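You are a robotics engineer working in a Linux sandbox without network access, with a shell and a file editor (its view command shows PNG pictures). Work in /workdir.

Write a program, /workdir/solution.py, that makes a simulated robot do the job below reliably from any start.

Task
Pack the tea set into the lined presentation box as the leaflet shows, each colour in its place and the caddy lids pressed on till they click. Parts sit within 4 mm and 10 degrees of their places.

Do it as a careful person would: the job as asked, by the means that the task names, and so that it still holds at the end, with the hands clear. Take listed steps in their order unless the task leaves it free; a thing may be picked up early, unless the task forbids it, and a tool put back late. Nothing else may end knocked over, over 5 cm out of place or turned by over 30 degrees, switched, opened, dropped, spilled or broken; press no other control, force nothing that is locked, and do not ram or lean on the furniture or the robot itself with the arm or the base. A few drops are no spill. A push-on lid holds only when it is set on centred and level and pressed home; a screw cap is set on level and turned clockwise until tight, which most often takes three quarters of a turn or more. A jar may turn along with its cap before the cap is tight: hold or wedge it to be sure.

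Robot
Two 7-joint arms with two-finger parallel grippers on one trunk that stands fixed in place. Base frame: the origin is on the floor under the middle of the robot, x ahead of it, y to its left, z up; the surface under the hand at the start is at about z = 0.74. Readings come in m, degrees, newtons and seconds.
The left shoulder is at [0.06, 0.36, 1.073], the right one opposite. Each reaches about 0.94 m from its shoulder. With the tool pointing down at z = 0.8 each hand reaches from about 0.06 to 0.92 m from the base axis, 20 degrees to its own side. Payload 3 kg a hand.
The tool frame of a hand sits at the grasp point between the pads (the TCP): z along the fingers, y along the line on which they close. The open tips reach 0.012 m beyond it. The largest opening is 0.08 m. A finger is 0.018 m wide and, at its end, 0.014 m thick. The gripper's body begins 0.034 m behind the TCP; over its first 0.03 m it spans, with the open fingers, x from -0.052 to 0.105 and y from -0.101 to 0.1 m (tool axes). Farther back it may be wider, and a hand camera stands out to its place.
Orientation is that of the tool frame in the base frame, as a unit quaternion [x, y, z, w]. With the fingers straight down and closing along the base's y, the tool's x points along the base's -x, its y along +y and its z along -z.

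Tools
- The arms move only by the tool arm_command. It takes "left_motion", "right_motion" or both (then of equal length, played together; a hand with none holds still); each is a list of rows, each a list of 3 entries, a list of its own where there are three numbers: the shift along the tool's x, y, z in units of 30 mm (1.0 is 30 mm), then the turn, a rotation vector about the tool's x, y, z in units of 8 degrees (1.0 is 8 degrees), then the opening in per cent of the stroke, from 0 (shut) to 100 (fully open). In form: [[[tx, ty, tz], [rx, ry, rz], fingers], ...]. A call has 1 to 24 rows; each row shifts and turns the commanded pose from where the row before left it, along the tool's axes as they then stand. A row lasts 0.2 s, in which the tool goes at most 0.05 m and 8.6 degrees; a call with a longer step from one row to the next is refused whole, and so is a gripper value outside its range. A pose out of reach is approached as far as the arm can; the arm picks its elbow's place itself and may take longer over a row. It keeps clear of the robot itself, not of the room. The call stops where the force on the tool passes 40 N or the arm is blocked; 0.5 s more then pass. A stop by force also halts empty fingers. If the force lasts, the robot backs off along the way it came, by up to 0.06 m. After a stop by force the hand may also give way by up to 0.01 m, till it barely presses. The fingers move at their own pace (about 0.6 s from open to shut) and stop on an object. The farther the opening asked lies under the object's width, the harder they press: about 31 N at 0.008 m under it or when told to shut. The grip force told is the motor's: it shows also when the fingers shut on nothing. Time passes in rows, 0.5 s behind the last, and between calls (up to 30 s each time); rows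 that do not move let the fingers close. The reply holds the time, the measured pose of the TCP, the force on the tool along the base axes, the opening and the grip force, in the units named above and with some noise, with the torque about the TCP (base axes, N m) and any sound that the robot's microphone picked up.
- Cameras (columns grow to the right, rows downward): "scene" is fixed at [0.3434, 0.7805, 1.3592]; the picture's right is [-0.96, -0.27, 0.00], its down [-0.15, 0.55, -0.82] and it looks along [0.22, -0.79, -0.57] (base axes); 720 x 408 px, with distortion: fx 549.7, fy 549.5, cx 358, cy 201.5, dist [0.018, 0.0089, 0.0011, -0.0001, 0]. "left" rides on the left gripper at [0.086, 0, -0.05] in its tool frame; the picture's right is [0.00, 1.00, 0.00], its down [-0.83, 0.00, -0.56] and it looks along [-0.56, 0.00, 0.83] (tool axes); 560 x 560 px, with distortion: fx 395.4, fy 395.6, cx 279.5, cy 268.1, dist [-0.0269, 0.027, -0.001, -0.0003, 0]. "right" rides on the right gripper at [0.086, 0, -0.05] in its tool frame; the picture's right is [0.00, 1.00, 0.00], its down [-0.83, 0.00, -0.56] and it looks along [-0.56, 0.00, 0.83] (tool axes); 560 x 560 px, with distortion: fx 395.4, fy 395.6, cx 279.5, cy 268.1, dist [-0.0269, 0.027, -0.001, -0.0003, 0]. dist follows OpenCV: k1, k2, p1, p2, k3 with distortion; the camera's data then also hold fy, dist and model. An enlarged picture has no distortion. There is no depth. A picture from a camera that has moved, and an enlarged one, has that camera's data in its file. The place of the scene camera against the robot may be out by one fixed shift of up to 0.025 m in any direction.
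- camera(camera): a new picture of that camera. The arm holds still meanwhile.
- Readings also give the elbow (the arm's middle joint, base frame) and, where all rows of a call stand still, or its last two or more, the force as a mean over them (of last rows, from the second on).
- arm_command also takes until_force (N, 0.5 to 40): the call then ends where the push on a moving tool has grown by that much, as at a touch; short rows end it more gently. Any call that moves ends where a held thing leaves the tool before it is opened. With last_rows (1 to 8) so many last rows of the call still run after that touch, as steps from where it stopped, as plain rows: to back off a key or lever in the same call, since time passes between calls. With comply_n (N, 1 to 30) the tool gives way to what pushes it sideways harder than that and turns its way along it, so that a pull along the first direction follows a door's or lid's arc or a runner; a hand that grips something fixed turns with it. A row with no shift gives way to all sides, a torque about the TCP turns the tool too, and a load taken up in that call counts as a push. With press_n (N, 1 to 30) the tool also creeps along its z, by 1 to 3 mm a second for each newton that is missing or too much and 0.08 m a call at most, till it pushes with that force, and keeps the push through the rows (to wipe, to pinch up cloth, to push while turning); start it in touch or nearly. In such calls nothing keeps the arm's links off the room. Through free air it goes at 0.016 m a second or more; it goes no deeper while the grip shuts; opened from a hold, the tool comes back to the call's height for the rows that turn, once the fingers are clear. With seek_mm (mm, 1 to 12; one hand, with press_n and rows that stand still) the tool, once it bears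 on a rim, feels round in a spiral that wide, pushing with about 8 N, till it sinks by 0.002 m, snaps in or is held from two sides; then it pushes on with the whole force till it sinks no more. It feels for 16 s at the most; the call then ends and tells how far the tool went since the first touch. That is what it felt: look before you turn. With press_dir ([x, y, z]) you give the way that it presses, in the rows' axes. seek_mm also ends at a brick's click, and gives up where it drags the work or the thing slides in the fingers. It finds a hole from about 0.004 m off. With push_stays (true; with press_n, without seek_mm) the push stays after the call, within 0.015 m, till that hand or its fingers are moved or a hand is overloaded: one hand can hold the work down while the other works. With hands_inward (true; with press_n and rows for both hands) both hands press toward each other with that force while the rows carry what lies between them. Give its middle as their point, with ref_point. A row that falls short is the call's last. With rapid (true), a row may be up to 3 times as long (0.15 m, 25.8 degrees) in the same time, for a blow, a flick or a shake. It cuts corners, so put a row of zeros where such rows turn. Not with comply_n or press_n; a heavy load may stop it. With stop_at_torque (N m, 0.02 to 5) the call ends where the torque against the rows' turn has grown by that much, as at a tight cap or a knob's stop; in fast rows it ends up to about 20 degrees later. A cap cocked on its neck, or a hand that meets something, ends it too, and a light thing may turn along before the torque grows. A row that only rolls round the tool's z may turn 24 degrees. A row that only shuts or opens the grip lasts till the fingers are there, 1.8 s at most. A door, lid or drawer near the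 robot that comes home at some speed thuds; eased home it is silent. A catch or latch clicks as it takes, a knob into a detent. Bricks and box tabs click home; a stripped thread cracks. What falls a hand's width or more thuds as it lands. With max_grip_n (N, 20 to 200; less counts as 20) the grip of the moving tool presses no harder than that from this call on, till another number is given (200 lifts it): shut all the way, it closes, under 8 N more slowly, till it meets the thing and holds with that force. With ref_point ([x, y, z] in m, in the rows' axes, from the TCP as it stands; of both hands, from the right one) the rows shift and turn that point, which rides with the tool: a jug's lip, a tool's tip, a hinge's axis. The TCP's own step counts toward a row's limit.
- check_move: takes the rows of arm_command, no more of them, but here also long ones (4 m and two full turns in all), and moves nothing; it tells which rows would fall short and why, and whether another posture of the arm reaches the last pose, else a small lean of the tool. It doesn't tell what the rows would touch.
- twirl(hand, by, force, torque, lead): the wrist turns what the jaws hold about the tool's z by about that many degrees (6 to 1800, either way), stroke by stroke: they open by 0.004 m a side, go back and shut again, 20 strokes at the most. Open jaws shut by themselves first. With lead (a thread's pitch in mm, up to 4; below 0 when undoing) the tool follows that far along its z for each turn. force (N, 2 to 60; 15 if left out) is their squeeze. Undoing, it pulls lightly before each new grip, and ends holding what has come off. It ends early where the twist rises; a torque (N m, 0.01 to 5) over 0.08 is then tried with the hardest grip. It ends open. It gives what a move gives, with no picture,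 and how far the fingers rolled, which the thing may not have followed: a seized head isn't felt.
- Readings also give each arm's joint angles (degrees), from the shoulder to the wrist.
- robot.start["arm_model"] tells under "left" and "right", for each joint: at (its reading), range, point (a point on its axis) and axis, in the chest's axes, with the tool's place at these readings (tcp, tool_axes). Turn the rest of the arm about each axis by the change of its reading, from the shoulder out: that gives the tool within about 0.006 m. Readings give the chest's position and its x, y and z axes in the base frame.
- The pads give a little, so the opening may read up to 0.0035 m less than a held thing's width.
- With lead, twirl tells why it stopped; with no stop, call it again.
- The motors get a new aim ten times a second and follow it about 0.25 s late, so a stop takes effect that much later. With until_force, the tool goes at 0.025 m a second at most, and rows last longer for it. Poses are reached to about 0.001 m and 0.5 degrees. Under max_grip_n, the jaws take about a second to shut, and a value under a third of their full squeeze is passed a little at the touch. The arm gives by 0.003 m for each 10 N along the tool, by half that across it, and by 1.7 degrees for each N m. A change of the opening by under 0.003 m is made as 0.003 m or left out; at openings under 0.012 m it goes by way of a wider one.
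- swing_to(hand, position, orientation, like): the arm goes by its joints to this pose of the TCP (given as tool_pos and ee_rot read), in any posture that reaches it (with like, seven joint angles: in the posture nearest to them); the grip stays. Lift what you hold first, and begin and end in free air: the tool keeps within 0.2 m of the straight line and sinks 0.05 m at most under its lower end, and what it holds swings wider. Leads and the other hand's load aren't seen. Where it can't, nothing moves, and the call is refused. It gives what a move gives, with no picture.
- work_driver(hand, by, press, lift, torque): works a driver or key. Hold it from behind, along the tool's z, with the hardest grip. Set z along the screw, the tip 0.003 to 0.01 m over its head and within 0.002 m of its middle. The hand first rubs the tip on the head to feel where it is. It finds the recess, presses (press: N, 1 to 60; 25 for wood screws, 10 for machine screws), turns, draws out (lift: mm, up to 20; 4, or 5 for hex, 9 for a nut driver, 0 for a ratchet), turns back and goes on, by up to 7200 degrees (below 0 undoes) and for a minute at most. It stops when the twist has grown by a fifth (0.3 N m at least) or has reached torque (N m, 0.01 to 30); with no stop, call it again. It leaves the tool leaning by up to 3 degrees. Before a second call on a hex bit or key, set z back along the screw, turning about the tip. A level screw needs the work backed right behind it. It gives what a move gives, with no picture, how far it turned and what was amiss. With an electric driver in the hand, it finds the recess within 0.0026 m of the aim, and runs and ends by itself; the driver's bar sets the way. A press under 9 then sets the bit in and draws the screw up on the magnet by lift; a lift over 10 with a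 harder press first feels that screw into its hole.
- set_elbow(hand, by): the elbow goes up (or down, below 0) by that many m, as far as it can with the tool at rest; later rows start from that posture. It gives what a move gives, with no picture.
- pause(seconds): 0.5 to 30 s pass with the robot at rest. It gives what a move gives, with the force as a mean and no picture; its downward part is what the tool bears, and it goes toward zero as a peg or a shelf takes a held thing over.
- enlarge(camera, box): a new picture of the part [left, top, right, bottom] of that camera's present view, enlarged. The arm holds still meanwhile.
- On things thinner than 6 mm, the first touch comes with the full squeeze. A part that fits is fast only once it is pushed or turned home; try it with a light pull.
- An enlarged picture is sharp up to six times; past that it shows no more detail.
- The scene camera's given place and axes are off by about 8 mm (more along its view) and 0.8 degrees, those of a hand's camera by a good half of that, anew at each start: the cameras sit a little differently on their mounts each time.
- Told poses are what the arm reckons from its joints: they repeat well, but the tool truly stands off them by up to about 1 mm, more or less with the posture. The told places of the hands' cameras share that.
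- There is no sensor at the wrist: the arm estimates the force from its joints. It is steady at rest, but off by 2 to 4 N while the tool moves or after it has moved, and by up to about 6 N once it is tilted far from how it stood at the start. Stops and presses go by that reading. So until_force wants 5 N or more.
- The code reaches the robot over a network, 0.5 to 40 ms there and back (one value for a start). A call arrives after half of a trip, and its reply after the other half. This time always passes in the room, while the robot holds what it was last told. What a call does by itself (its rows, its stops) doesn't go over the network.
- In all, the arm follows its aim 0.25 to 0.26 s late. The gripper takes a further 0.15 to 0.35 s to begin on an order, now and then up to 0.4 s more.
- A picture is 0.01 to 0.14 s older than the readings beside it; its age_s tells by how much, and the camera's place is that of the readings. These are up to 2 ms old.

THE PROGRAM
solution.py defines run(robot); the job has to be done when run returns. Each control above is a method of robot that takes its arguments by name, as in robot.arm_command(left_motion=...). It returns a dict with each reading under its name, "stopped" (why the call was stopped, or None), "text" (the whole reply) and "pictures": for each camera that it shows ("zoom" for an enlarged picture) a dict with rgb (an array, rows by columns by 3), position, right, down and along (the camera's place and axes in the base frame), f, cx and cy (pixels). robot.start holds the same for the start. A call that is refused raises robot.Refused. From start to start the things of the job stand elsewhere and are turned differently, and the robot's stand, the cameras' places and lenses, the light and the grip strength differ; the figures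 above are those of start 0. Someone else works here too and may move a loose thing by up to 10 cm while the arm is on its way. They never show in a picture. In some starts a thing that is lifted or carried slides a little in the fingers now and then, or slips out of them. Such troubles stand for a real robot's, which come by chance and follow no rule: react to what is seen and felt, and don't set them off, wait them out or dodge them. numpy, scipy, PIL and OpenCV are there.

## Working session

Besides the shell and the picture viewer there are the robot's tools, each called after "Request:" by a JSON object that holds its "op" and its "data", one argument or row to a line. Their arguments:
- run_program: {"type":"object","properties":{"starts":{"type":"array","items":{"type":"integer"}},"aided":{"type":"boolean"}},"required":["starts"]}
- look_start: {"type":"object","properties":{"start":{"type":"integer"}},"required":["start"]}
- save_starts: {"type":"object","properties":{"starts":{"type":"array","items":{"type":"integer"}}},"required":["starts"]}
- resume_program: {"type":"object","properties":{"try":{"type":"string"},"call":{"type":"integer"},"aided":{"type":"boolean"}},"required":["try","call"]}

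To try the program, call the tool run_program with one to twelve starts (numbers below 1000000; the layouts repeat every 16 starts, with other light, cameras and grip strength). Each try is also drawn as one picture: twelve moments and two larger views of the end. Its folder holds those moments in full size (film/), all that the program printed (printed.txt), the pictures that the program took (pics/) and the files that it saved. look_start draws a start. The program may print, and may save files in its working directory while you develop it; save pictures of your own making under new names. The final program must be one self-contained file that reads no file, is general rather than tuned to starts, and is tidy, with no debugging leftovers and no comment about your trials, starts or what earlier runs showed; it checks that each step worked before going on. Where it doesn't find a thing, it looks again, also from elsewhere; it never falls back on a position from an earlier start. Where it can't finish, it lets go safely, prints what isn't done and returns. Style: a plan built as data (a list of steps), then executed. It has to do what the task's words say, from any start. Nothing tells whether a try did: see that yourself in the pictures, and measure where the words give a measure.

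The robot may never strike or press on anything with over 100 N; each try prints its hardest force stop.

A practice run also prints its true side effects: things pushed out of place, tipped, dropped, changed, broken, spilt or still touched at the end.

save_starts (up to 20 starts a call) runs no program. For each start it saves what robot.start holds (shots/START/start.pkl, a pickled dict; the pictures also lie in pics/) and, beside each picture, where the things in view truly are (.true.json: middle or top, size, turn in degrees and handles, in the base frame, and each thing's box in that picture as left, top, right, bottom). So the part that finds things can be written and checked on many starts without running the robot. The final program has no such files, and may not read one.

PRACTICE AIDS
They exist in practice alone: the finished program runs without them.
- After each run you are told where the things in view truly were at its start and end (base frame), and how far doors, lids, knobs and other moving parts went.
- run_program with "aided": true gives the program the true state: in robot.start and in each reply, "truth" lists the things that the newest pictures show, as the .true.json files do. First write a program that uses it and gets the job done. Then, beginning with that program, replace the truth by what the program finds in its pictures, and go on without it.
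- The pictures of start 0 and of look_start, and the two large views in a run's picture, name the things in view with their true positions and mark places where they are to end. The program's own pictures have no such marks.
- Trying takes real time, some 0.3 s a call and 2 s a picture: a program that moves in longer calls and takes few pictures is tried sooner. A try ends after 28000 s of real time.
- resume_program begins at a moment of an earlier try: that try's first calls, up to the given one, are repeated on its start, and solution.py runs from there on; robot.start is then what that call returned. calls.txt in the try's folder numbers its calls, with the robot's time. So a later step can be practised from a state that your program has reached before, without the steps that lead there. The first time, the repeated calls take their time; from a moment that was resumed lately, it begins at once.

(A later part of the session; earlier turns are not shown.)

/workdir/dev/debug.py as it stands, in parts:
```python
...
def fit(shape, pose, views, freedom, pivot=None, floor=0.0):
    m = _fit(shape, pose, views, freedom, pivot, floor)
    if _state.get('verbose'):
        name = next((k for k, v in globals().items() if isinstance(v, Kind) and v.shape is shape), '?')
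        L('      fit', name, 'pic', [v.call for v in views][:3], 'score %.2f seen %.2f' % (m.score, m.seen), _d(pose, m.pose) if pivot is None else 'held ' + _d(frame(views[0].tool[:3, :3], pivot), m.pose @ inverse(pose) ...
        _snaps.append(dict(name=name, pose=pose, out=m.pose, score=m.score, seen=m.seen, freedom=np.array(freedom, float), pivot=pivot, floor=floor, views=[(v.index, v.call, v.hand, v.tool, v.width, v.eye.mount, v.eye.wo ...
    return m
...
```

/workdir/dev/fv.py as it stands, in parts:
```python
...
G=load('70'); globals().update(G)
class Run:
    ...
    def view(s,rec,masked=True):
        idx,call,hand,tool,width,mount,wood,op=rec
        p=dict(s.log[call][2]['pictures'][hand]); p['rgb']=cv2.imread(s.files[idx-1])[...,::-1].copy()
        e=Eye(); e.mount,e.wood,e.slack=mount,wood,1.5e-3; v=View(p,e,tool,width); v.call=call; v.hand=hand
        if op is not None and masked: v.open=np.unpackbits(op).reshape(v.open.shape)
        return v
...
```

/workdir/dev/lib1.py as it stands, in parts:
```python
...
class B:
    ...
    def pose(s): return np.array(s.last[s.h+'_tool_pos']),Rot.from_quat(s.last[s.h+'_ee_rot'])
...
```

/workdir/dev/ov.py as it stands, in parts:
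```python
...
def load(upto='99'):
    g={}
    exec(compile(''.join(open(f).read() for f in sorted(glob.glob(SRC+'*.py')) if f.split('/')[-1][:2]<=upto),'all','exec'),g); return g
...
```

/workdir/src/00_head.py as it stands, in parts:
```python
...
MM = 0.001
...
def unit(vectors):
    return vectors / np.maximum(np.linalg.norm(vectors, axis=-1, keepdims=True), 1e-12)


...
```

```bash
cd /workdir; for r in 011_start5 011_start9 012_start5 013_start12 014_start19; do echo == $r; grep -n -A26 "CHOOSE .* lid" runs/$r/log.txt | grep -v "pot lid" | grep "CHOOSE\|feel\|TEXT\|fit CADDY\|TROUBLE" | cut -c1-190 | grep -A40 "CHOOSE [rg]" | head -40; done
```

```text
== 011_start5
135- 101  187.6 == CHOOSE red caddy left direct price 1.5 [0.406, -0.151, 0.782] [-20.0, -0.0, 0.0] open 64.0  0.0s
172: 128  238.6 == CHOOSE red lid right direct price 1.6 [0.43, -0.28, 0.76] [40.0, -7.0, 0.0] open 64.4  0.0s
174- 130  241.5       fit CADDY_LID pic [130] score 0.94 seen 1.00 d[0.3, 0.2, 0.0] r[0.0, 0.0, 0.0]
176- 131  244.1     r feel n10  z 46.4 err [0.4, 0.6, 0.4] 0.3deg w 64.5 F [-1.1, 0.0, -0.9] q 
177- 132  246.6     r feel n10  z 19.6 err [0.2, -0.2, -0.4] 0.4deg w 64.5 F [-0.8, 0.0, -0.3] q 
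182- 137  256.8       fit CADDY_LID pic [137] score 0.87 seen 0.63 held d[-1.0, -0.3, -0.8] r[-0.0, 0.3, -0.0]
183- 137  256.8       fit CADDY pic [137] score 0.95 seen 0.56 d[0.7, 0.2, -0.5] r[0.0, 0.0, 0.0]
185- 138  258.5     r feel n6  z 85.9 err [-0.1, 0.4, -0.3] 0.2deg w 44.6 F [0.1, 0.3, 0.2] q 
186- 139  260.6     r feel n8  z 74.8 err [0.6, -0.1, 3.1] 0.3deg w 44.6 F [-2.3, -1.2, 5.3] q 
187- 140  263.5    TEXT heard: snap
188- 140  263.5     r feel n12  z 73.5 err [0.2, 0.2, 9.7] 0.2deg w 44.6 F [-9.4, -6.7, 22.0] q 
192- 144  268.7       fit CADDY_LID pic [144] score 0.81 seen 1.00 d[0.3, 0.7, -1.5] r[0.0, 0.0, 0.0]
193: 144  268.7 == CHOOSE green lid right direct price 1.6 [0.854, -0.329, 0.76] [170.0, -7.0, -0.0] open 64.4  0.0s
195- 146  273.4       fit CADDY_LID pic [146] score 0.92 seen 1.00 d[-0.2, 0.0, 0.0] r[0.0, 0.0, 0.0]
197- 147  276.0     r feel n10  z 46.1 err [0.2, -0.7, 0.1] 0.3deg w 64.5 F [-0.9, 1.3, -0.7] q 
198- 148  278.5     r feel n10  z 19.5 err [0.5, 0.8, -0.5] 0.3deg w 64.5 F [-0.8, 1.2, 0.1] q 
203- 152  284.8       fit CADDY_LID pic [152] score 0.84 seen 0.63 held d[-0.8, -0.2, -1.0] r[-0.0, 1.2, 0.0]
204- 152  284.8       fit CADDY_LID pic [152] score 0.84 seen 0.63 held d[-0.6, -0.2, -1.3] r[0.0, 1.9, -0.0]
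205- 152  284.8       fit CADDY_LID pic [152] score 0.84 seen 0.63 held d[-0.6, -0.2, -1.3] r[-0.0, 1.9, 0.0]
206- 152  284.8       fit CADDY pic [152] score 0.94 seen 0.54 d[0.8, -0.5, -0.6] r[0.0, 0.0, 0.0]
208- 153  286.6     r feel n6  z 86.5 err [0.0, -0.2, 0.5] 0.4deg w 44.6 F [0.5, 0.1, -0.9] q 
209- 154  289.1     r feel n8 STOP z 74.9 err [0.0, 0.6, 3.4] 0.2deg w 44.6 F [-0.3, 1.1, 1.1] q 
210- 155  292.0    TEXT heard: snap
211- 155  292.0     r feel n12  z 73.1 err [0.0, 0.6, 9.2] 0.3deg w 44.6 F [-6.2, -0.6, 18.7] q 
215- 159  296.9       fit CADDY_LID pic [159] score 0.74 seen 1.00 d[-0.2, 1.1, -1.1] r[0.0, 0.0, 0.0]
216- 159  296.9 == CHOOSE green cup left direct price 2.8 [0.536, 0.265, 0.768] [-0.0, -0.0, 0.0] open 66.0  0.2s
== 011_start9
102-  87  165.8 == CHOOSE red caddy left direct price 1.1 [0.476, 0.018, 0.782] [10.0, -0.0, 0.0] open 64.0  0.0s
104-  89  169.0       fit CADDY pic [89] score 0.85 seen 1.00 d[0.8, 0.6, 0.0] r[0.0, 0.0, 0.0]
106-  90  171.6     l feel n10  z 67.8 err [-0.5, -0.1, -0.2] 0.2deg w 63.8 F [-1.6, 2.1, 1.3] q 
107-  91  174.1     l feel n10  z 41.4 err [0.6, 0.4, -0.6] 0.3deg w 63.8 F [1.1, 0.5, 0.3] q 
139: 114  215.5 == CHOOSE red lid left direct price 1.4 [0.401, -0.173, 0.759] [-0.0, -0.0, 0.0] open 64.4  0.0s
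142- 117  223.9       fit CADDY_LID pic [117] score 0.91 seen 1.00 d[1.0, 0.4, 0.0] r[0.0, 0.0, 0.0]
144- 118  226.5     l feel n10  z 44.9 err [0.9, -0.2, -0.1] 0.3deg w 64.2 F [-0.8, 0.2, 0.8] q 
145- 119  229.0     l feel n10  z 19.2 err [-0.6, 0.0, 0.2] 0.4deg w 64.2 F [0.5, -0.2, 0.9] q 
150- 123  236.4       fit CADDY_LID pic [123] score 0.88 seen 0.63 held d[-1.8, -0.2, -0.0] r[-0.0, 1.6, -0.0]
151- 123  236.4       fit CADDY pic [123] score 0.95 seen 0.60 d[1.3, -1.0, -0.3] r[0.0, 0.0, 0.0]
153- 124  238.2     l feel n6  z 86.1 err [-0.0, 0.2, 0.1] 0.4deg w 44.3 F [0.3, -0.7, -0.8] q 
154- 125  240.6     l feel n8 STOP z 74.7 err [0.4, 0.2, 3.2] 0.3deg w 44.3 F [1.3, -0.6, 1.3] q 
155- 126  243.5    TEXT heard: snap
156- 126  243.5     l feel n12  z 73.0 err [0.8, 0.1, 9.3] 0.4deg w 44.3 F [-2.4, 0.7, 18.2] q 
160- 130  248.6       fit CADDY_LID pic [130] score 0.70 seen 1.00 d[0.2, 0.3, -0.8] r[0.0, 0.0, 0.0]
161: 130  248.6 == CHOOSE green lid right direct price 0.7 [0.579, -0.186, 0.759] [0.0, -0.0, 0.0] open 64.4  0.0s
164- 133  254.5       fit CADDY_LID pic [133] score 0.94 seen 1.00 d[0.0, 0.5, 0.0] r[0.0, 0.0, 0.0]
166- 134  257.1     r feel n10  z 45.2 err [0.5, 0.4, 0.2] 0.2deg w 64.2 F [-0.2, -0.4, 1.1] q 
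167- 135  259.6     r feel n10  z 19.1 err [-0.3, -0.5, 0.1] 0.2deg w 64.2 F [-0.7, -0.1, 0.3] q 
172- 139  265.4       fit CADDY_LID pic [139] score 0.77 seen 0.62 held d[-1.1, -0.7, -0.3] r[-0.0, 1.2, -0.0]
173- 139  265.4       fit CADDY_LID pic [139] score 0.85 seen 0.64 held d[-1.4, -1.2, 0.0] r[-0.0, 0.8, 0.0]
174- 139  265.4       fit CADDY_LID pic [139] score 0.78 seen 0.62 held d[-0.8, -0.6, -0.6] r[-0.0, 1.7, 0.0]
175- 139  265.4       fit CADDY pic [139] score 0.95 seen 0.62 d[0.4, -0.3, -0.3] r[0.0, 0.0, 0.0]
177- 140  267.2     r feel n6  z 87.1 err [0.8, 0.4, 1.0] 0.3deg w 44.2 F [-1.2, 0.9, 0.3] q 
178- 141  269.5     r feel n9  z 73.9 err [0.3, -0.5, 2.3] 0.5deg w 44.2 F [-0.3, -0.1, 5.0] q 
179- 142  272.4    TEXT heard: snap
180- 142  272.4     r feel n12  z 72.6 err [1.1, -0.2, 9.7] 0.2deg w 44.2 F [-6.7, -4.9, 21.8] q 
184- 146  277.9       fit CADDY_LID pic [146] score 0.76 seen 1.00 d[0.6, 0.7, -1.4] r[0.0, 0.0, 0.0]
185- 146  277.9 == CHOOSE green cup left direct price 3.4 [0.409, 0.096, 0.77] [-0.0, -0.0, 0.0] open 66.0  0.4s
== 012_start5
== 013_start12
== 014_start19
121-  96  199.6 == CHOOSE red caddy right direct price 1.7 [0.611, -0.327, 0.783] [0.0, 7.0, 0.0] open 64.0  0.0s
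124-  99  208.2       fit CADDY pic [99] score 0.95 seen 1.00 d[0.2, -0.2, 0.0] r[0.0, 0.0, 0.0]
126- 100  210.8     r feel n10  z 69.1 err [-0.9, 0.2, 0.1] 0.2deg w 63.5 F [-0.5, -0.3, 1.6] q 
159: 124  253.5 == CHOOSE red lid right direct price 1.4 [0.462, -0.354, 0.76] [150.0, 7.0, -0.0] open 64.2  0.0s
161- 126  256.6       fit CADDY_LID pic [126] score 0.92 seen 1.00 d[-0.4, 0.6, 0.0] r[0.0, 0.0, 0.0]
162- 126  256.6 !! TROUBLE the red lid is not where it was
168- 133  270.3       fit CADDY_LID pic [129, 131, 133] score 0.72 seen 2.57 d[-0.3, -0.0, 0.0] r[0.0, 0.0, 0.0]
171: 133  270.3 == CHOOSE red lid right direct price 1.2 [0.461, -0.354, 0.76] [170.0, 7.0, 0.0] open 64.2  0.0s
173- 135  273.9       fit CADDY_LID pic [135] score 0.91 seen 1.00 d[-0.1, -0.1, 0.0] r[0.0, 0.0, 0.0]
175- 136  276.5     r feel n10  z 45.9 err [0.6, 0.4, -0.1] 0.6deg w 63.9 F [-0.6, -0.7, 3.7] q 
176- 137  279.1     r feel n10  z 19.6 err [-0.4, 0.3, -0.4] 0.2deg w 63.9 F [-1.6, -0.9, 3.0] q 
181- 142  288.4       fit CADDY_LID pic [142] score 0.85 seen 0.64 held d[0.7, 0.1, -1.4] r[-0.0, -0.3, 0.0]
182- 142  288.4       fit CADDY pic [142] score 0.94 seen 0.67 d[-0.5, 0.4, 0.6] r[0.0, 0.0, 0.0]
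184- 143  290.2     r feel n6  z 85.3 err [0.4, 0.1, -0.1] 0.2deg w 44.6 F [-1.2, -1.3, 1.0] q 
185- 144  292.3     r feel n8  z 74.3 err [0.6, 0.7, 3.4] 0.4deg w 44.6 F [-0.1, -1.7, 6.6] q 
186- 145  295.2    TEXT heard: snap
187- 145  295.2     r feel n12  z 73.0 err [0.7, 0.6, 9.7] 0.4deg w 44.6 F [-3.5, -4.4, 19.7] q 
191- 149  300.9       fit CADDY_LID pic [149] score 0.70 seen 1.00 d[-0.4, -0.1, 0.5] r[0.0, 0.0, 0.0]
192: 149  300.9 == CHOOSE green lid right direct price 0.8 [0.635, -0.263, 0.759] [70.0, -0.0, 0.0] open 64.2  0.0s
194- 151  303.7       fit CADDY_LID pic [151] score 0.78 seen 1.00 d[0.0, 0.1, 0.0] r[0.0, 0.0, 0.0]
196- 152  306.3     r feel n10  z 45.2 err [0.5, 0.4, 0.2] 0.3deg w 64.5 F [-1.7, 0.6, 0.7] q 
197- 153  308.8     r feel n10  z 17.9 err [-0.4, -0.4, -1.1] 0.4deg w 64.5 F [-1.1, 0.0, 0.7] q 
202- 157  314.5       fit CADDY_LID pic [157] score 0.83 seen 0.63 held d[-1.6, 0.3, -1.3] r[0.0, -1.2, 0.0]
203- 157  314.5       fit CADDY_LID pic [157] score 0.84 seen 0.61 held d[0.4, -0.1, -3.1] r[0.0, 0.9, -0.0]
204- 157  314.5       fit CADDY_LID pic [157] score 0.84 seen 0.61 held d[0.4, -0.1, -3.1] r[-0.0, 1.0, 0.0]
205- 157  314.5       fit CADDY pic [157] score 0.91 seen 0.64 d[-0.8, 0.2, 0.8] r[0.0, 0.0, 0.0]
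207- 158  316.3     r feel n6  z 85.2 err [0.3, -0.1, 0.4] 0.4deg w 44.6 F [-1.2, -0.1, 2.7] q 
208- 159  318.4     r feel n8  z 72.8 err [0.0, 0.5, 2.5] 0.2deg w 44.6 F [-2.3, 0.5, 7.6] q 
209- 160  321.3     r feel n12  z 72.2 err [1.5, 0.5, 10.4] 0.3deg w 44.6 F [-8.2, 0.3, 23.2] q 
210- 161  324.3    TEXT stopped in row 13 (right hand): the force on the tool passed its limit at 40 N (the readings are from after the stop); the commanded pose is now the measured one
211- 161  324.3     r feel n16 STOP z 73.2 err [1.4, 0.8, 16.0] 0.3deg w 44.6 F [-3.4, 1.6, 6.6] q 
215- 164  326.9       fit CADDY_LID pic [164] score 0.82 seen 0.64 held d[-0.0, -0.4, 0.7] r[-0.0, -0.7, -0.0]
216- 164  326.9       fit CADDY_LID pic [164] score 0.81 seen 0.64 held d[-0.2, -0.4, 0.9] r[-0.0, -1.0, 0.0]
217- 164  326.9       fit CADDY_LID pic [164] score 0.81 seen 0.64 held d[-0.2, -0.4, 0.8] r[0.0, -1.0, -0.0]
218- 164  326.9       fit CADDY pic [164] score 0.91 seen 0.58 d[0.2, -1.0, -0.1] r[0.0, 0.0, 0.0]
249: 182  361.5 == CHOOSE green lid right direct price 0.0 [0.63, -0.33, 0.759] [70.0, -0.0, 0.0] open 64.2  0.0s
251- 184  362.6       fit CADDY_LID pic [184] score 0.82 seen 1.00 d[-0.6, -1.2, 0.0] r[0.0, 0.0, 0.0]
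253- 185  365.2     r feel n10  z 45.0 err [0.4, -0.0, 0.0] 0.4deg w 64.8 F [-0.4, -1.2, 2.4] q 
254- 186  367.7     r feel n10  z 18.4 err [0.2, 0.3, -0.6] 0.4deg w 64.8 F [-0.2, 0.4, 2.7] q 
259- 190  373.4       fit CADDY_LID pic [190] score 0.90 seen 0.64 held d[-0.4, -0.0, -0.5] r[0.0, -0.4, 0.0]grep: runs/012_start5/log.txt: No such file or directory
grep: runs/013_start12/log.txt: No such file or directory
```

```bash
cd /workdir/dev; export OMP_NUM_THREADS=1 OPENBLAS_NUM_THREADS=1; cat ov.py | head -40; python3 fv.py 014_start28 121 212 206 219 204; python3 - <<'E'
import pickle
l=pickle.load(open('/workdir/runs/007_start8/rec.pkl','rb'))
for n,k,r in l:
    if r.get('truth'): print(r['truth'][:2]); break
E
```

```text
import sys,glob,pickle,json,cv2,numpy as np
SRC='/workdir/src/'
def load(upto='99'):
    g={}
    exec(compile(''.join(open(f).read() for f in sorted(glob.glob(SRC+'*.py')) if f.split('/')[-1][:2]<=upto),'all','exec'),g); return g
def mkview(G,h,p,last,eye):
    from scipy.spatial.transform import Rotation as Rot
    tool=G['frame'](Rot.from_quat(last[h+'_ee_rot']).as_matrix(),last[h+'_tool_pos'])
    v=G['View'](p,eye,tool,last[h+'_grip_width']); v.hand=h; return v
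def draw(G,v,items,scale=1,crop=None,col=(0,0,255)):
    im=cv2.resize(v.image.astype(np.uint8)[...,::-1],None,fx=scale,fy=scale,interpolation=cv2.INTER_CUBIC)
    for sh,pose in items:
        P,T=sh.outline(G['apply'](G['inverse'](pose),v.origin))
        for u in (v.project(G['apply'](pose,P))+0.5)*scale-0.5:
            if np.abs(u).max()<5000: cv2.circle(im,(int(u[0]*16),int(u[1]*16)),14,col,-1,cv2.LINE_AA,4)
    if crop is not None:
        c=(v.project(items[0][1][:3,3]+[0,0,items[0][0].height/2])*scale).astype(int); im=cv2.getRectSubPix(im,(crop,crop),(float(c[0]),float(c[1])))
    return im
[{'name': 'lined presentation box', 'centre': [0.63, 0.0, 0.759], 'size': [0.336, 0.222, 0.038], 'yaw': -90.0, 'tilt': 0, 'foot_top_z': [0.74, 0.778]}, {'name': 'tasting cup', 'centre': [0.493, 0.305, 0.754], 'size': [0.048, 0.048, 0.028], 'yaw': -120.0, 'tilt': 0, 'foot_top_z': [0.74, 0.768]}]
```

View /workdir/dev/a.png

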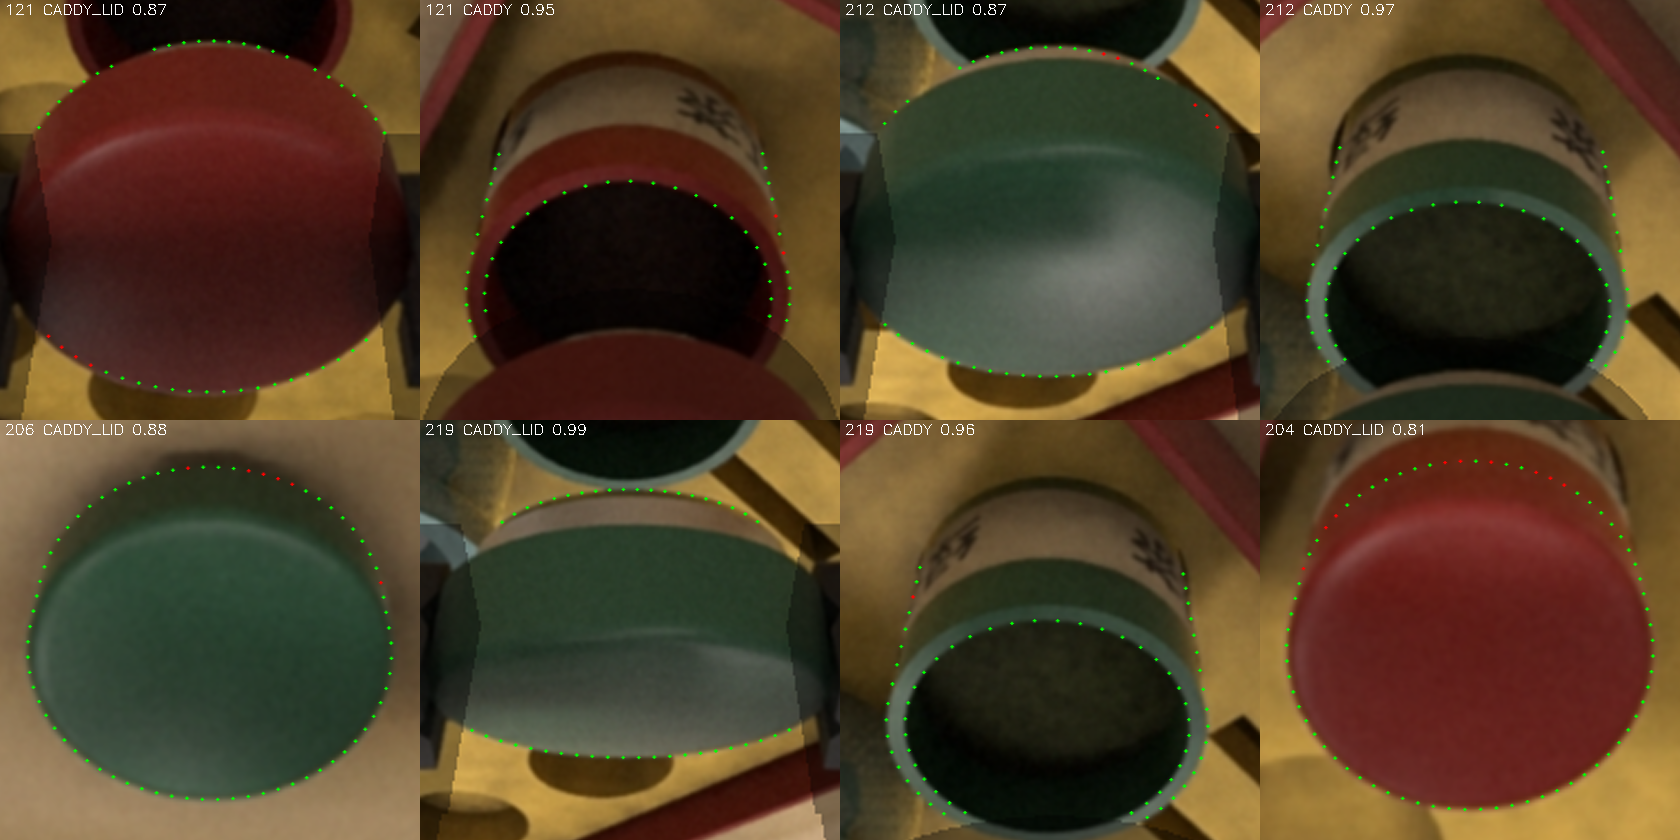

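```bash
cd /workdir/dev; export OMP_NUM_THREADS=1 OPENBLAS_NUM_THREADS=1; cat > h1.py <<'E'
from fv import *
import collections
rows=collections.defaultdict(list)
for run in sys.argv[1:]:
    R=Run(run); seen=set()
    for f in R.fits:
        if f['pivot'] is None: continue
        rec=f['views'][0]
        if rec[1] in seen: continue
        seen.add(rec[1])
        v=R.view(rec); sh=G[f['name']].shape; pose=f['pose']; x,y,z=v.tool[:3,:3].T
        spin=[np.r_[0,0,0,pose[:3,2]]*(0.06 if isinstance(sh,Round) else 0.02)] if G[f['name']].turns else []
        hx=unit(np.cross(y,pose[:3,2]))*np.sign(np.cross(y,pose[:3,2])@x)
        m0=fit(sh,pose,[v],[np.r_[2*MM*hx,0,0,0],np.r_[1.2*MM*y,0,0,0]]+spin,pivot=v.tool[:3,3])
        m1=fit(sh,m0.pose,[v],[np.r_[2*MM*x,0,0,0],np.r_[1.2*MM*y,0,0,0],np.r_[2*MM*z,0,0,0],np.r_[0,0,0,.04*y]]+spin,pivot=v.tool[:3,3])
        def d(m):
            t=v.tool[:3,:3].T@(m.pose[:3,3]-pose[:3,3])*1e3; r=np.degrees(Rotation.from_matrix(v.tool[:3,:3].T@m.pose[:3,:3]@pose[:3,:3].T@v.tool[:3,:3]).as_rotvec())
            return np.r_[m.score,t,r[1]]
        rows[f['name']].append(np.r_[d(m0)[:3],d(m1)]); 
        if f['name'] in ('CADDY_LID','COASTER','POT_LID','SCOOP'): print(run,rec[1],f['name'],np.round(rows[f['name']][-1],2))
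np.set_printoptions(suppress=True,linewidth=200)
for k,r in rows.items(): r=np.array(r); print(k,len(r),'med',np.median(r,0).round(2),'mad',(1.48*np.median(np.abs(r-np.median(r,0)),0)).round(2),'min',r[:,0].min().round(2))
E
python3 h1.py 011_start5 011_start9 014_start19 014_start28 2>&1 | cut -c1-200
```

```text
011_start5 94 POT_LID [ 0.8   1.22 -0.7   0.83  0.47 -0.66  0.35 -1.17]
011_start5 96 POT_LID [ 0.79 -1.03 -0.06  0.79 -0.67 -0.05  0.37  1.42]
011_start5 137 CADDY_LID [ 0.51 -0.86  0.03  0.98 -0.35 -0.14 -1.14 -1.37]
011_start5 152 CADDY_LID [ 0.5  -0.85  0.55  0.88 -0.37  0.31 -0.9  -1.14]
011_start5 255 SCOOP [ 0.84  0.24 -0.32  0.83  0.36 -0.3  -0.47 -0.13]
011_start5 271 COASTER [ 0.79 -1.53 -0.18  0.84 -1.18 -0.15 -0.4   0.  ]
011_start5 284 COASTER [ 0.58 -1.08 -0.47  0.87 -0.08 -0.35 -1.18  0.16]
011_start5 297 COASTER [ 0.62 -1.03 -0.35  0.88 -0.29 -0.49 -0.89  0.23]
011_start5 302 COASTER [ 0.55  0.61  0.34  0.84  1.68  0.1  -1.22  0.38]
011_start5 307 COASTER [ 0.71  0.78 -0.26  0.86  1.41 -0.35 -0.71 -0.13]
011_start5 312 COASTER [ 0.56  0.91 -0.01  0.84  2.02 -0.23 -1.21  0.66]
011_start5 328 COASTER [ 0.73 -1.42 -0.07  0.84 -0.92 -0.1  -0.53 -0.1 ]
011_start5 333 COASTER [ 0.75 -0.87  0.17  0.85 -0.36  0.11 -0.5  -0.09]
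011_start5 338 COASTER [ 0.76 -0.89  0.22  0.9  -0.94  0.21 -0.83 -0.69]
011_start5 343 COASTER [ 0.83 -0.25 -0.    0.91 -0.29  0.   -0.06 -0.63]
011_start5 356 COASTER [ 0.78 -0.34 -0.01  0.82  0.2  -0.03 -0.55  0.55]
011_start5 361 COASTER [ 0.71 -0.43 -0.21  0.88  1.16 -0.25 -1.06  0.17]
011_start5 366 COASTER [ 0.7  -1.48  0.35  0.84 -0.95  0.31 -0.14 -0.8 ]
011_start5 371 COASTER [ 0.72 -0.34 -0.06  0.88  1.43 -0.11 -1.24  0.1 ]
011_start5 387 COASTER [ 0.77 -0.59  0.17  0.77 -0.26  0.16 -0.14  0.13]
011_start5 392 COASTER [ 0.69  2.06 -0.24  0.89  3.4  -0.25 -2.    0.54]
011_start5 659 COASTER [ 0.47 -1.33 -0.32  0.87  5.98 -0.25 -0.96  7.08]
011_start5 661 COASTER [ 0.51  0.89  0.3   0.85  0.16  0.33  0.49 -3.03]
011_start5 674 COASTER [ 0.47 -0.7   0.66  0.67  3.95 -0.09  0.42  4.21]
011_start5 676 COASTER [ 0.53 -0.46 -0.35  0.87  1.64  0.24 -2.06 -0.59]
011_start5 695 COASTER [ 0.8   0.4  -0.14  0.91  0.68 -0.12  0.17  0.51]
011_start5 700 COASTER [ 0.56  1.08 -0.32  0.9   2.74 -0.06 -1.04  1.08]
011_start5 705 COASTER [ 0.51  0.48 -0.05  0.9   2.42  0.31 -1.58  0.82]
011_start5 710 COASTER [ 0.6   0.92 -0.04  0.91  2.35  0.14 -0.96  0.75]
011_start5 726 COASTER [ 0.78  0.87  0.03  0.88  1.99  0.02 -1.98  0.  ]
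011_start9 82 POT_LID [ 0.72  1.32 -0.02  0.77  0.75 -0.06  0.36 -0.94]
011_start9 123 CADDY_LID [ 0.81 -1.2  -0.74  0.92 -0.25 -0.24 -0.72  0.36]
011_start9 139 CADDY_LID [ 0.61 -0.71 -0.39  0.87 -1.02 -1.07 -0.13 -0.95]
011_start9 238 SCOOP [ 0.97  1.37 -0.35  0.99  0.9  -0.45  0.1  -0.04]
011_start9 254 COASTER [ 0.68 -0.86 -0.71  0.88 -0.35 -0.66 -0.56  0.16]
011_start9 267 COASTER [ 0.89 -0.13 -0.26  0.9  -0.4  -0.24  0.3  -0.52]
011_start9 280 COASTER [ 0.88  0.65 -0.44  0.88  0.46 -0.49  0.32  0.45]
011_start9 285 COASTER [ 0.55  0.44  0.26  0.87  1.58  0.07 -1.34  0.37]
011_start9 290 COASTER [ 0.64  1.15 -0.15  0.88  1.86 -0.26 -0.85  0.14]
011_start9 295 COASTER [ 0.61  0.84  0.07  0.88  1.65 -0.09 -1.02  0.13]
011_start9 311 COASTER [ 0.75  0.92 -0.34  0.81  1.37 -0.35 -0.72 -0.18]
011_start9 324 COASTER [ 0.87 -0.48 -0.28  0.88 -0.67 -0.27 -0.05 -0.76]
011_start9 329 COASTER [ 0.74  0.43  0.18  0.91  1.21  0.2  -1.23  0.22]
011_start9 334 COASTER [ 0.79  0.67 -0.11  0.89  1.15 -0.08 -1.1  -0.67]
011_start9 339 COASTER [ 0.77  0.81  0.17  0.91  1.27  0.17 -0.72  0.14]
011_start9 355 COASTER [ 0.82  1.47  0.21  0.88  0.92  0.24  0.34 -1.03]
011_start9 360 COASTER [ 0.73  0.9  -0.45  0.9   1.53 -0.48 -1.08  0.04]
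011_start9 365 COASTER [ 0.74  0.56  0.29  0.91  1.38  0.29 -1.41  0.05]
011_start9 370 COASTER [ 0.76  1.11 -0.18  0.91  1.69 -0.19 -0.91  0.16]
014_start19 91 POT_LID [ 0.82  0.96  0.12  0.87  1.32  0.15 -0.21  0.88]
014_start19 142 CADDY_LID [ 0.53 -0.7  -0.53  0.86 -0.43  0.37 -0.67 -1.16]
014_start19 157 CADDY_LID [ 0.54 -2.64 -0.61  0.85 -2.53  0.35 -0.99 -1.64]
014_start19 164 CADDY_LID [ 0.81  0.68 -0.56  0.84  0.33 -0.53  0.28 -0.21]
014_start19 171 CADDY_LID [ 0.69 -0.14  0.11  0.82 -0.08  0.22 -0.14 -0.41]
014_start19 177 CADDY_LID [ 0.69 -0.02 -0.11  0.81 -0.1   0.07 -0.05 -0.57]
014_start19 190 CADDY_LID [ 0.61 -0.96 -0.5   0.89 -0.71 -0.02 -0.4  -0.55]
014_start19 289 COASTER [ 0.81 -0.81  0.21  0.83 -0.65  0.24 -0.14  0.17]
014_start19 303 COASTER [ 0.82  0.22 -0.21  0.85  0.43 -0.2  -0.07  0.27]
014_start19 317 COASTER [ 0.68 -0.25  0.08  0.86  0.23  0.12 -0.48  0.51]
014_start19 330 COASTER [ 0.65 -0.08  0.21  0.8   0.75  0.29 -1.12  0.77]
014_start28 80 POT_LID [ 0.84 -0.91  0.22  0.81 -1.06  0.28  0.25  0.43]
014_start28 121 CADDY_LID [ 0.87  0.42  0.11  0.8   1.27  0.14 -0.97 -0.68]
014_start28 128 CADDY_LID [ 0.87 -0.02  0.08  0.88 -0.15  0.09  0.07 -0.31]
014_start28 135 CADDY_LID [ 0.82 -0.29 -0.01  0.84 -0.23 -0.03 -0.12 -0.09]
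014_start28 142 CADDY_LID [ 0.88  0.27 -0.08  0.89  0.29 -0.08  0.08  0.23]
014_start28 149 CADDY_LID [ 0.87 -0.56  0.17  0.86 -0.51  0.22 -0.14 -0.15]
014_start28 155 CADDY_LID [ 0.8  -0.42 -0.5   0.79 -0.63 -0.49  0.04 -0.52]
014_start28 169 CADDY_LID [ 0.57 -0.71  0.27  0.96 -0.25 -0.07 -0.98 -1.53]
014_start28 176 CADDY_LID [ 0.94  0.17 -0.13  0.94  0.22 -0.13  0.04  0.42]
014_start28 183 CADDY_LID [ 0.93 -0.04  0.19  0.93  0.18  0.23 -0.17  0.17]
014_start28 190 CADDY_LID [ 0.9  -0.39  0.17  0.89 -0.37  0.2  -0.13 -0.19]
014_start28 197 CADDY_LID [ 0.93 -0.21 -0.27  0.93 -0.47 -0.24  0.05 -0.77]
014_start28 212 CADDY_LID [ 0.84  0.04 -0.33  0.85 -0.65 -0.51  0.42 -0.55]
014_start28 219 CADDY_LID [ 0.51 -0.05  1.29  0.55  0.09  2.02 -0.33  0.72]
014_start28 221 CADDY_LID [ 0.9  -0.48 -0.11  0.91 -0.2  -0.15 -0.09  0.13]
014_start28 229 CADDY_LID [ 0.68 -1.8   0.39  0.96 -0.29  0.34  0.17  3.13]
014_start28 236 CADDY_LID [ 0.18  0.1   0.2   0.56 -0.53 -0.11 -3.03 -0.08]
014_start28 435 SCOOP [ 0.78  0.3  -0.24  0.92  0.84 -0.14 -1.41 -0.3 ]
014_start28 450 COASTER [ 0.58 -0.53 -0.4   0.84  1.18 -0.2  -0.89  2.07]
014_start28 455 COASTER [ 0.73  0.18  0.03  0.9  -0.4   0.1   0.09 -1.5 ]
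014_start28 468 COASTER [ 0.76  0.47 -0.09  0.89  1.37 -0.1  -1.12 -0.23]
014_start28 481 COASTER [ 0.83  0.98 -0.33  0.88  1.39 -0.33 -0.38  0.18]
014_start28 494 COASTER [ 0.79  0.41  0.05  0.95  1.47  0.07 -1.26  0.9 ]
TEAPOT 7 med [ 0.62 -0.57  0.23  0.83 -1.35  0.25 -0.44 -0.37] mad [0.04 0.5  0.41 0.05 2.38 0.39 1.19 0.91] min 0.59
PITCHER 4 med [ 0.61 -0.46 -0.08  0.84  0.19 -0.08 -0.75 -0.24] mad [0.12 0.53 0.21 0.05 1.   0.54 0.15 0.37] min 0.52
STRAINER 5 med [ 0.81 -0.2  -0.12  0.89  0.53 -0.18 -0.33  0.19] mad [0.11 1.11 0.47 0.01 0.67 0.55 0.32 0.51] min 0.64
POT_LID 5 med [ 0.8   0.96 -0.02  0.81  0.47 -0.05  0.35  0.43] mad [0.03 0.53 0.22 0.03 1.26 0.29 0.03 1.47] min 0.72
CADDY 8 med [ 0.79 -0.08 -0.23  0.93 -0.2  -0.21 -0.15 -0.35] mad [0.16 1.01 0.19 0.02 0.56 0.18 0.5  0.05] min 0.57
CADDY_LID 26 med [ 0.81 -0.34 -0.05  0.87 -0.27 -0.03 -0.13 -0.36] mad [0.18 0.54 0.36 0.07 0.32 0.32 0.3  0.66] min 0.18
CUP 28 med [ 0.79 -0.01  0.23  0.85  0.26  0.29  0.11  0.47] mad [0.05 1.13 0.67 0.03 0.65 0.6  0.61 0.42] min 0.57
SCOOP 3 med [ 0.84  0.3  -0.32  0.92  0.84 -0.3  -0.47 -0.13] mad [0.08 0.09 0.04 0.1  0.09 0.22 0.84 0.14] min 0.78
COASTER 49 med [ 0.73  0.4  -0.06  0.88  1.18 -0.09 -0.85  0.16] mad [0.11 0.97 0.34 0.03 1.2  0.28 0.55 0.49] min 0.47
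```

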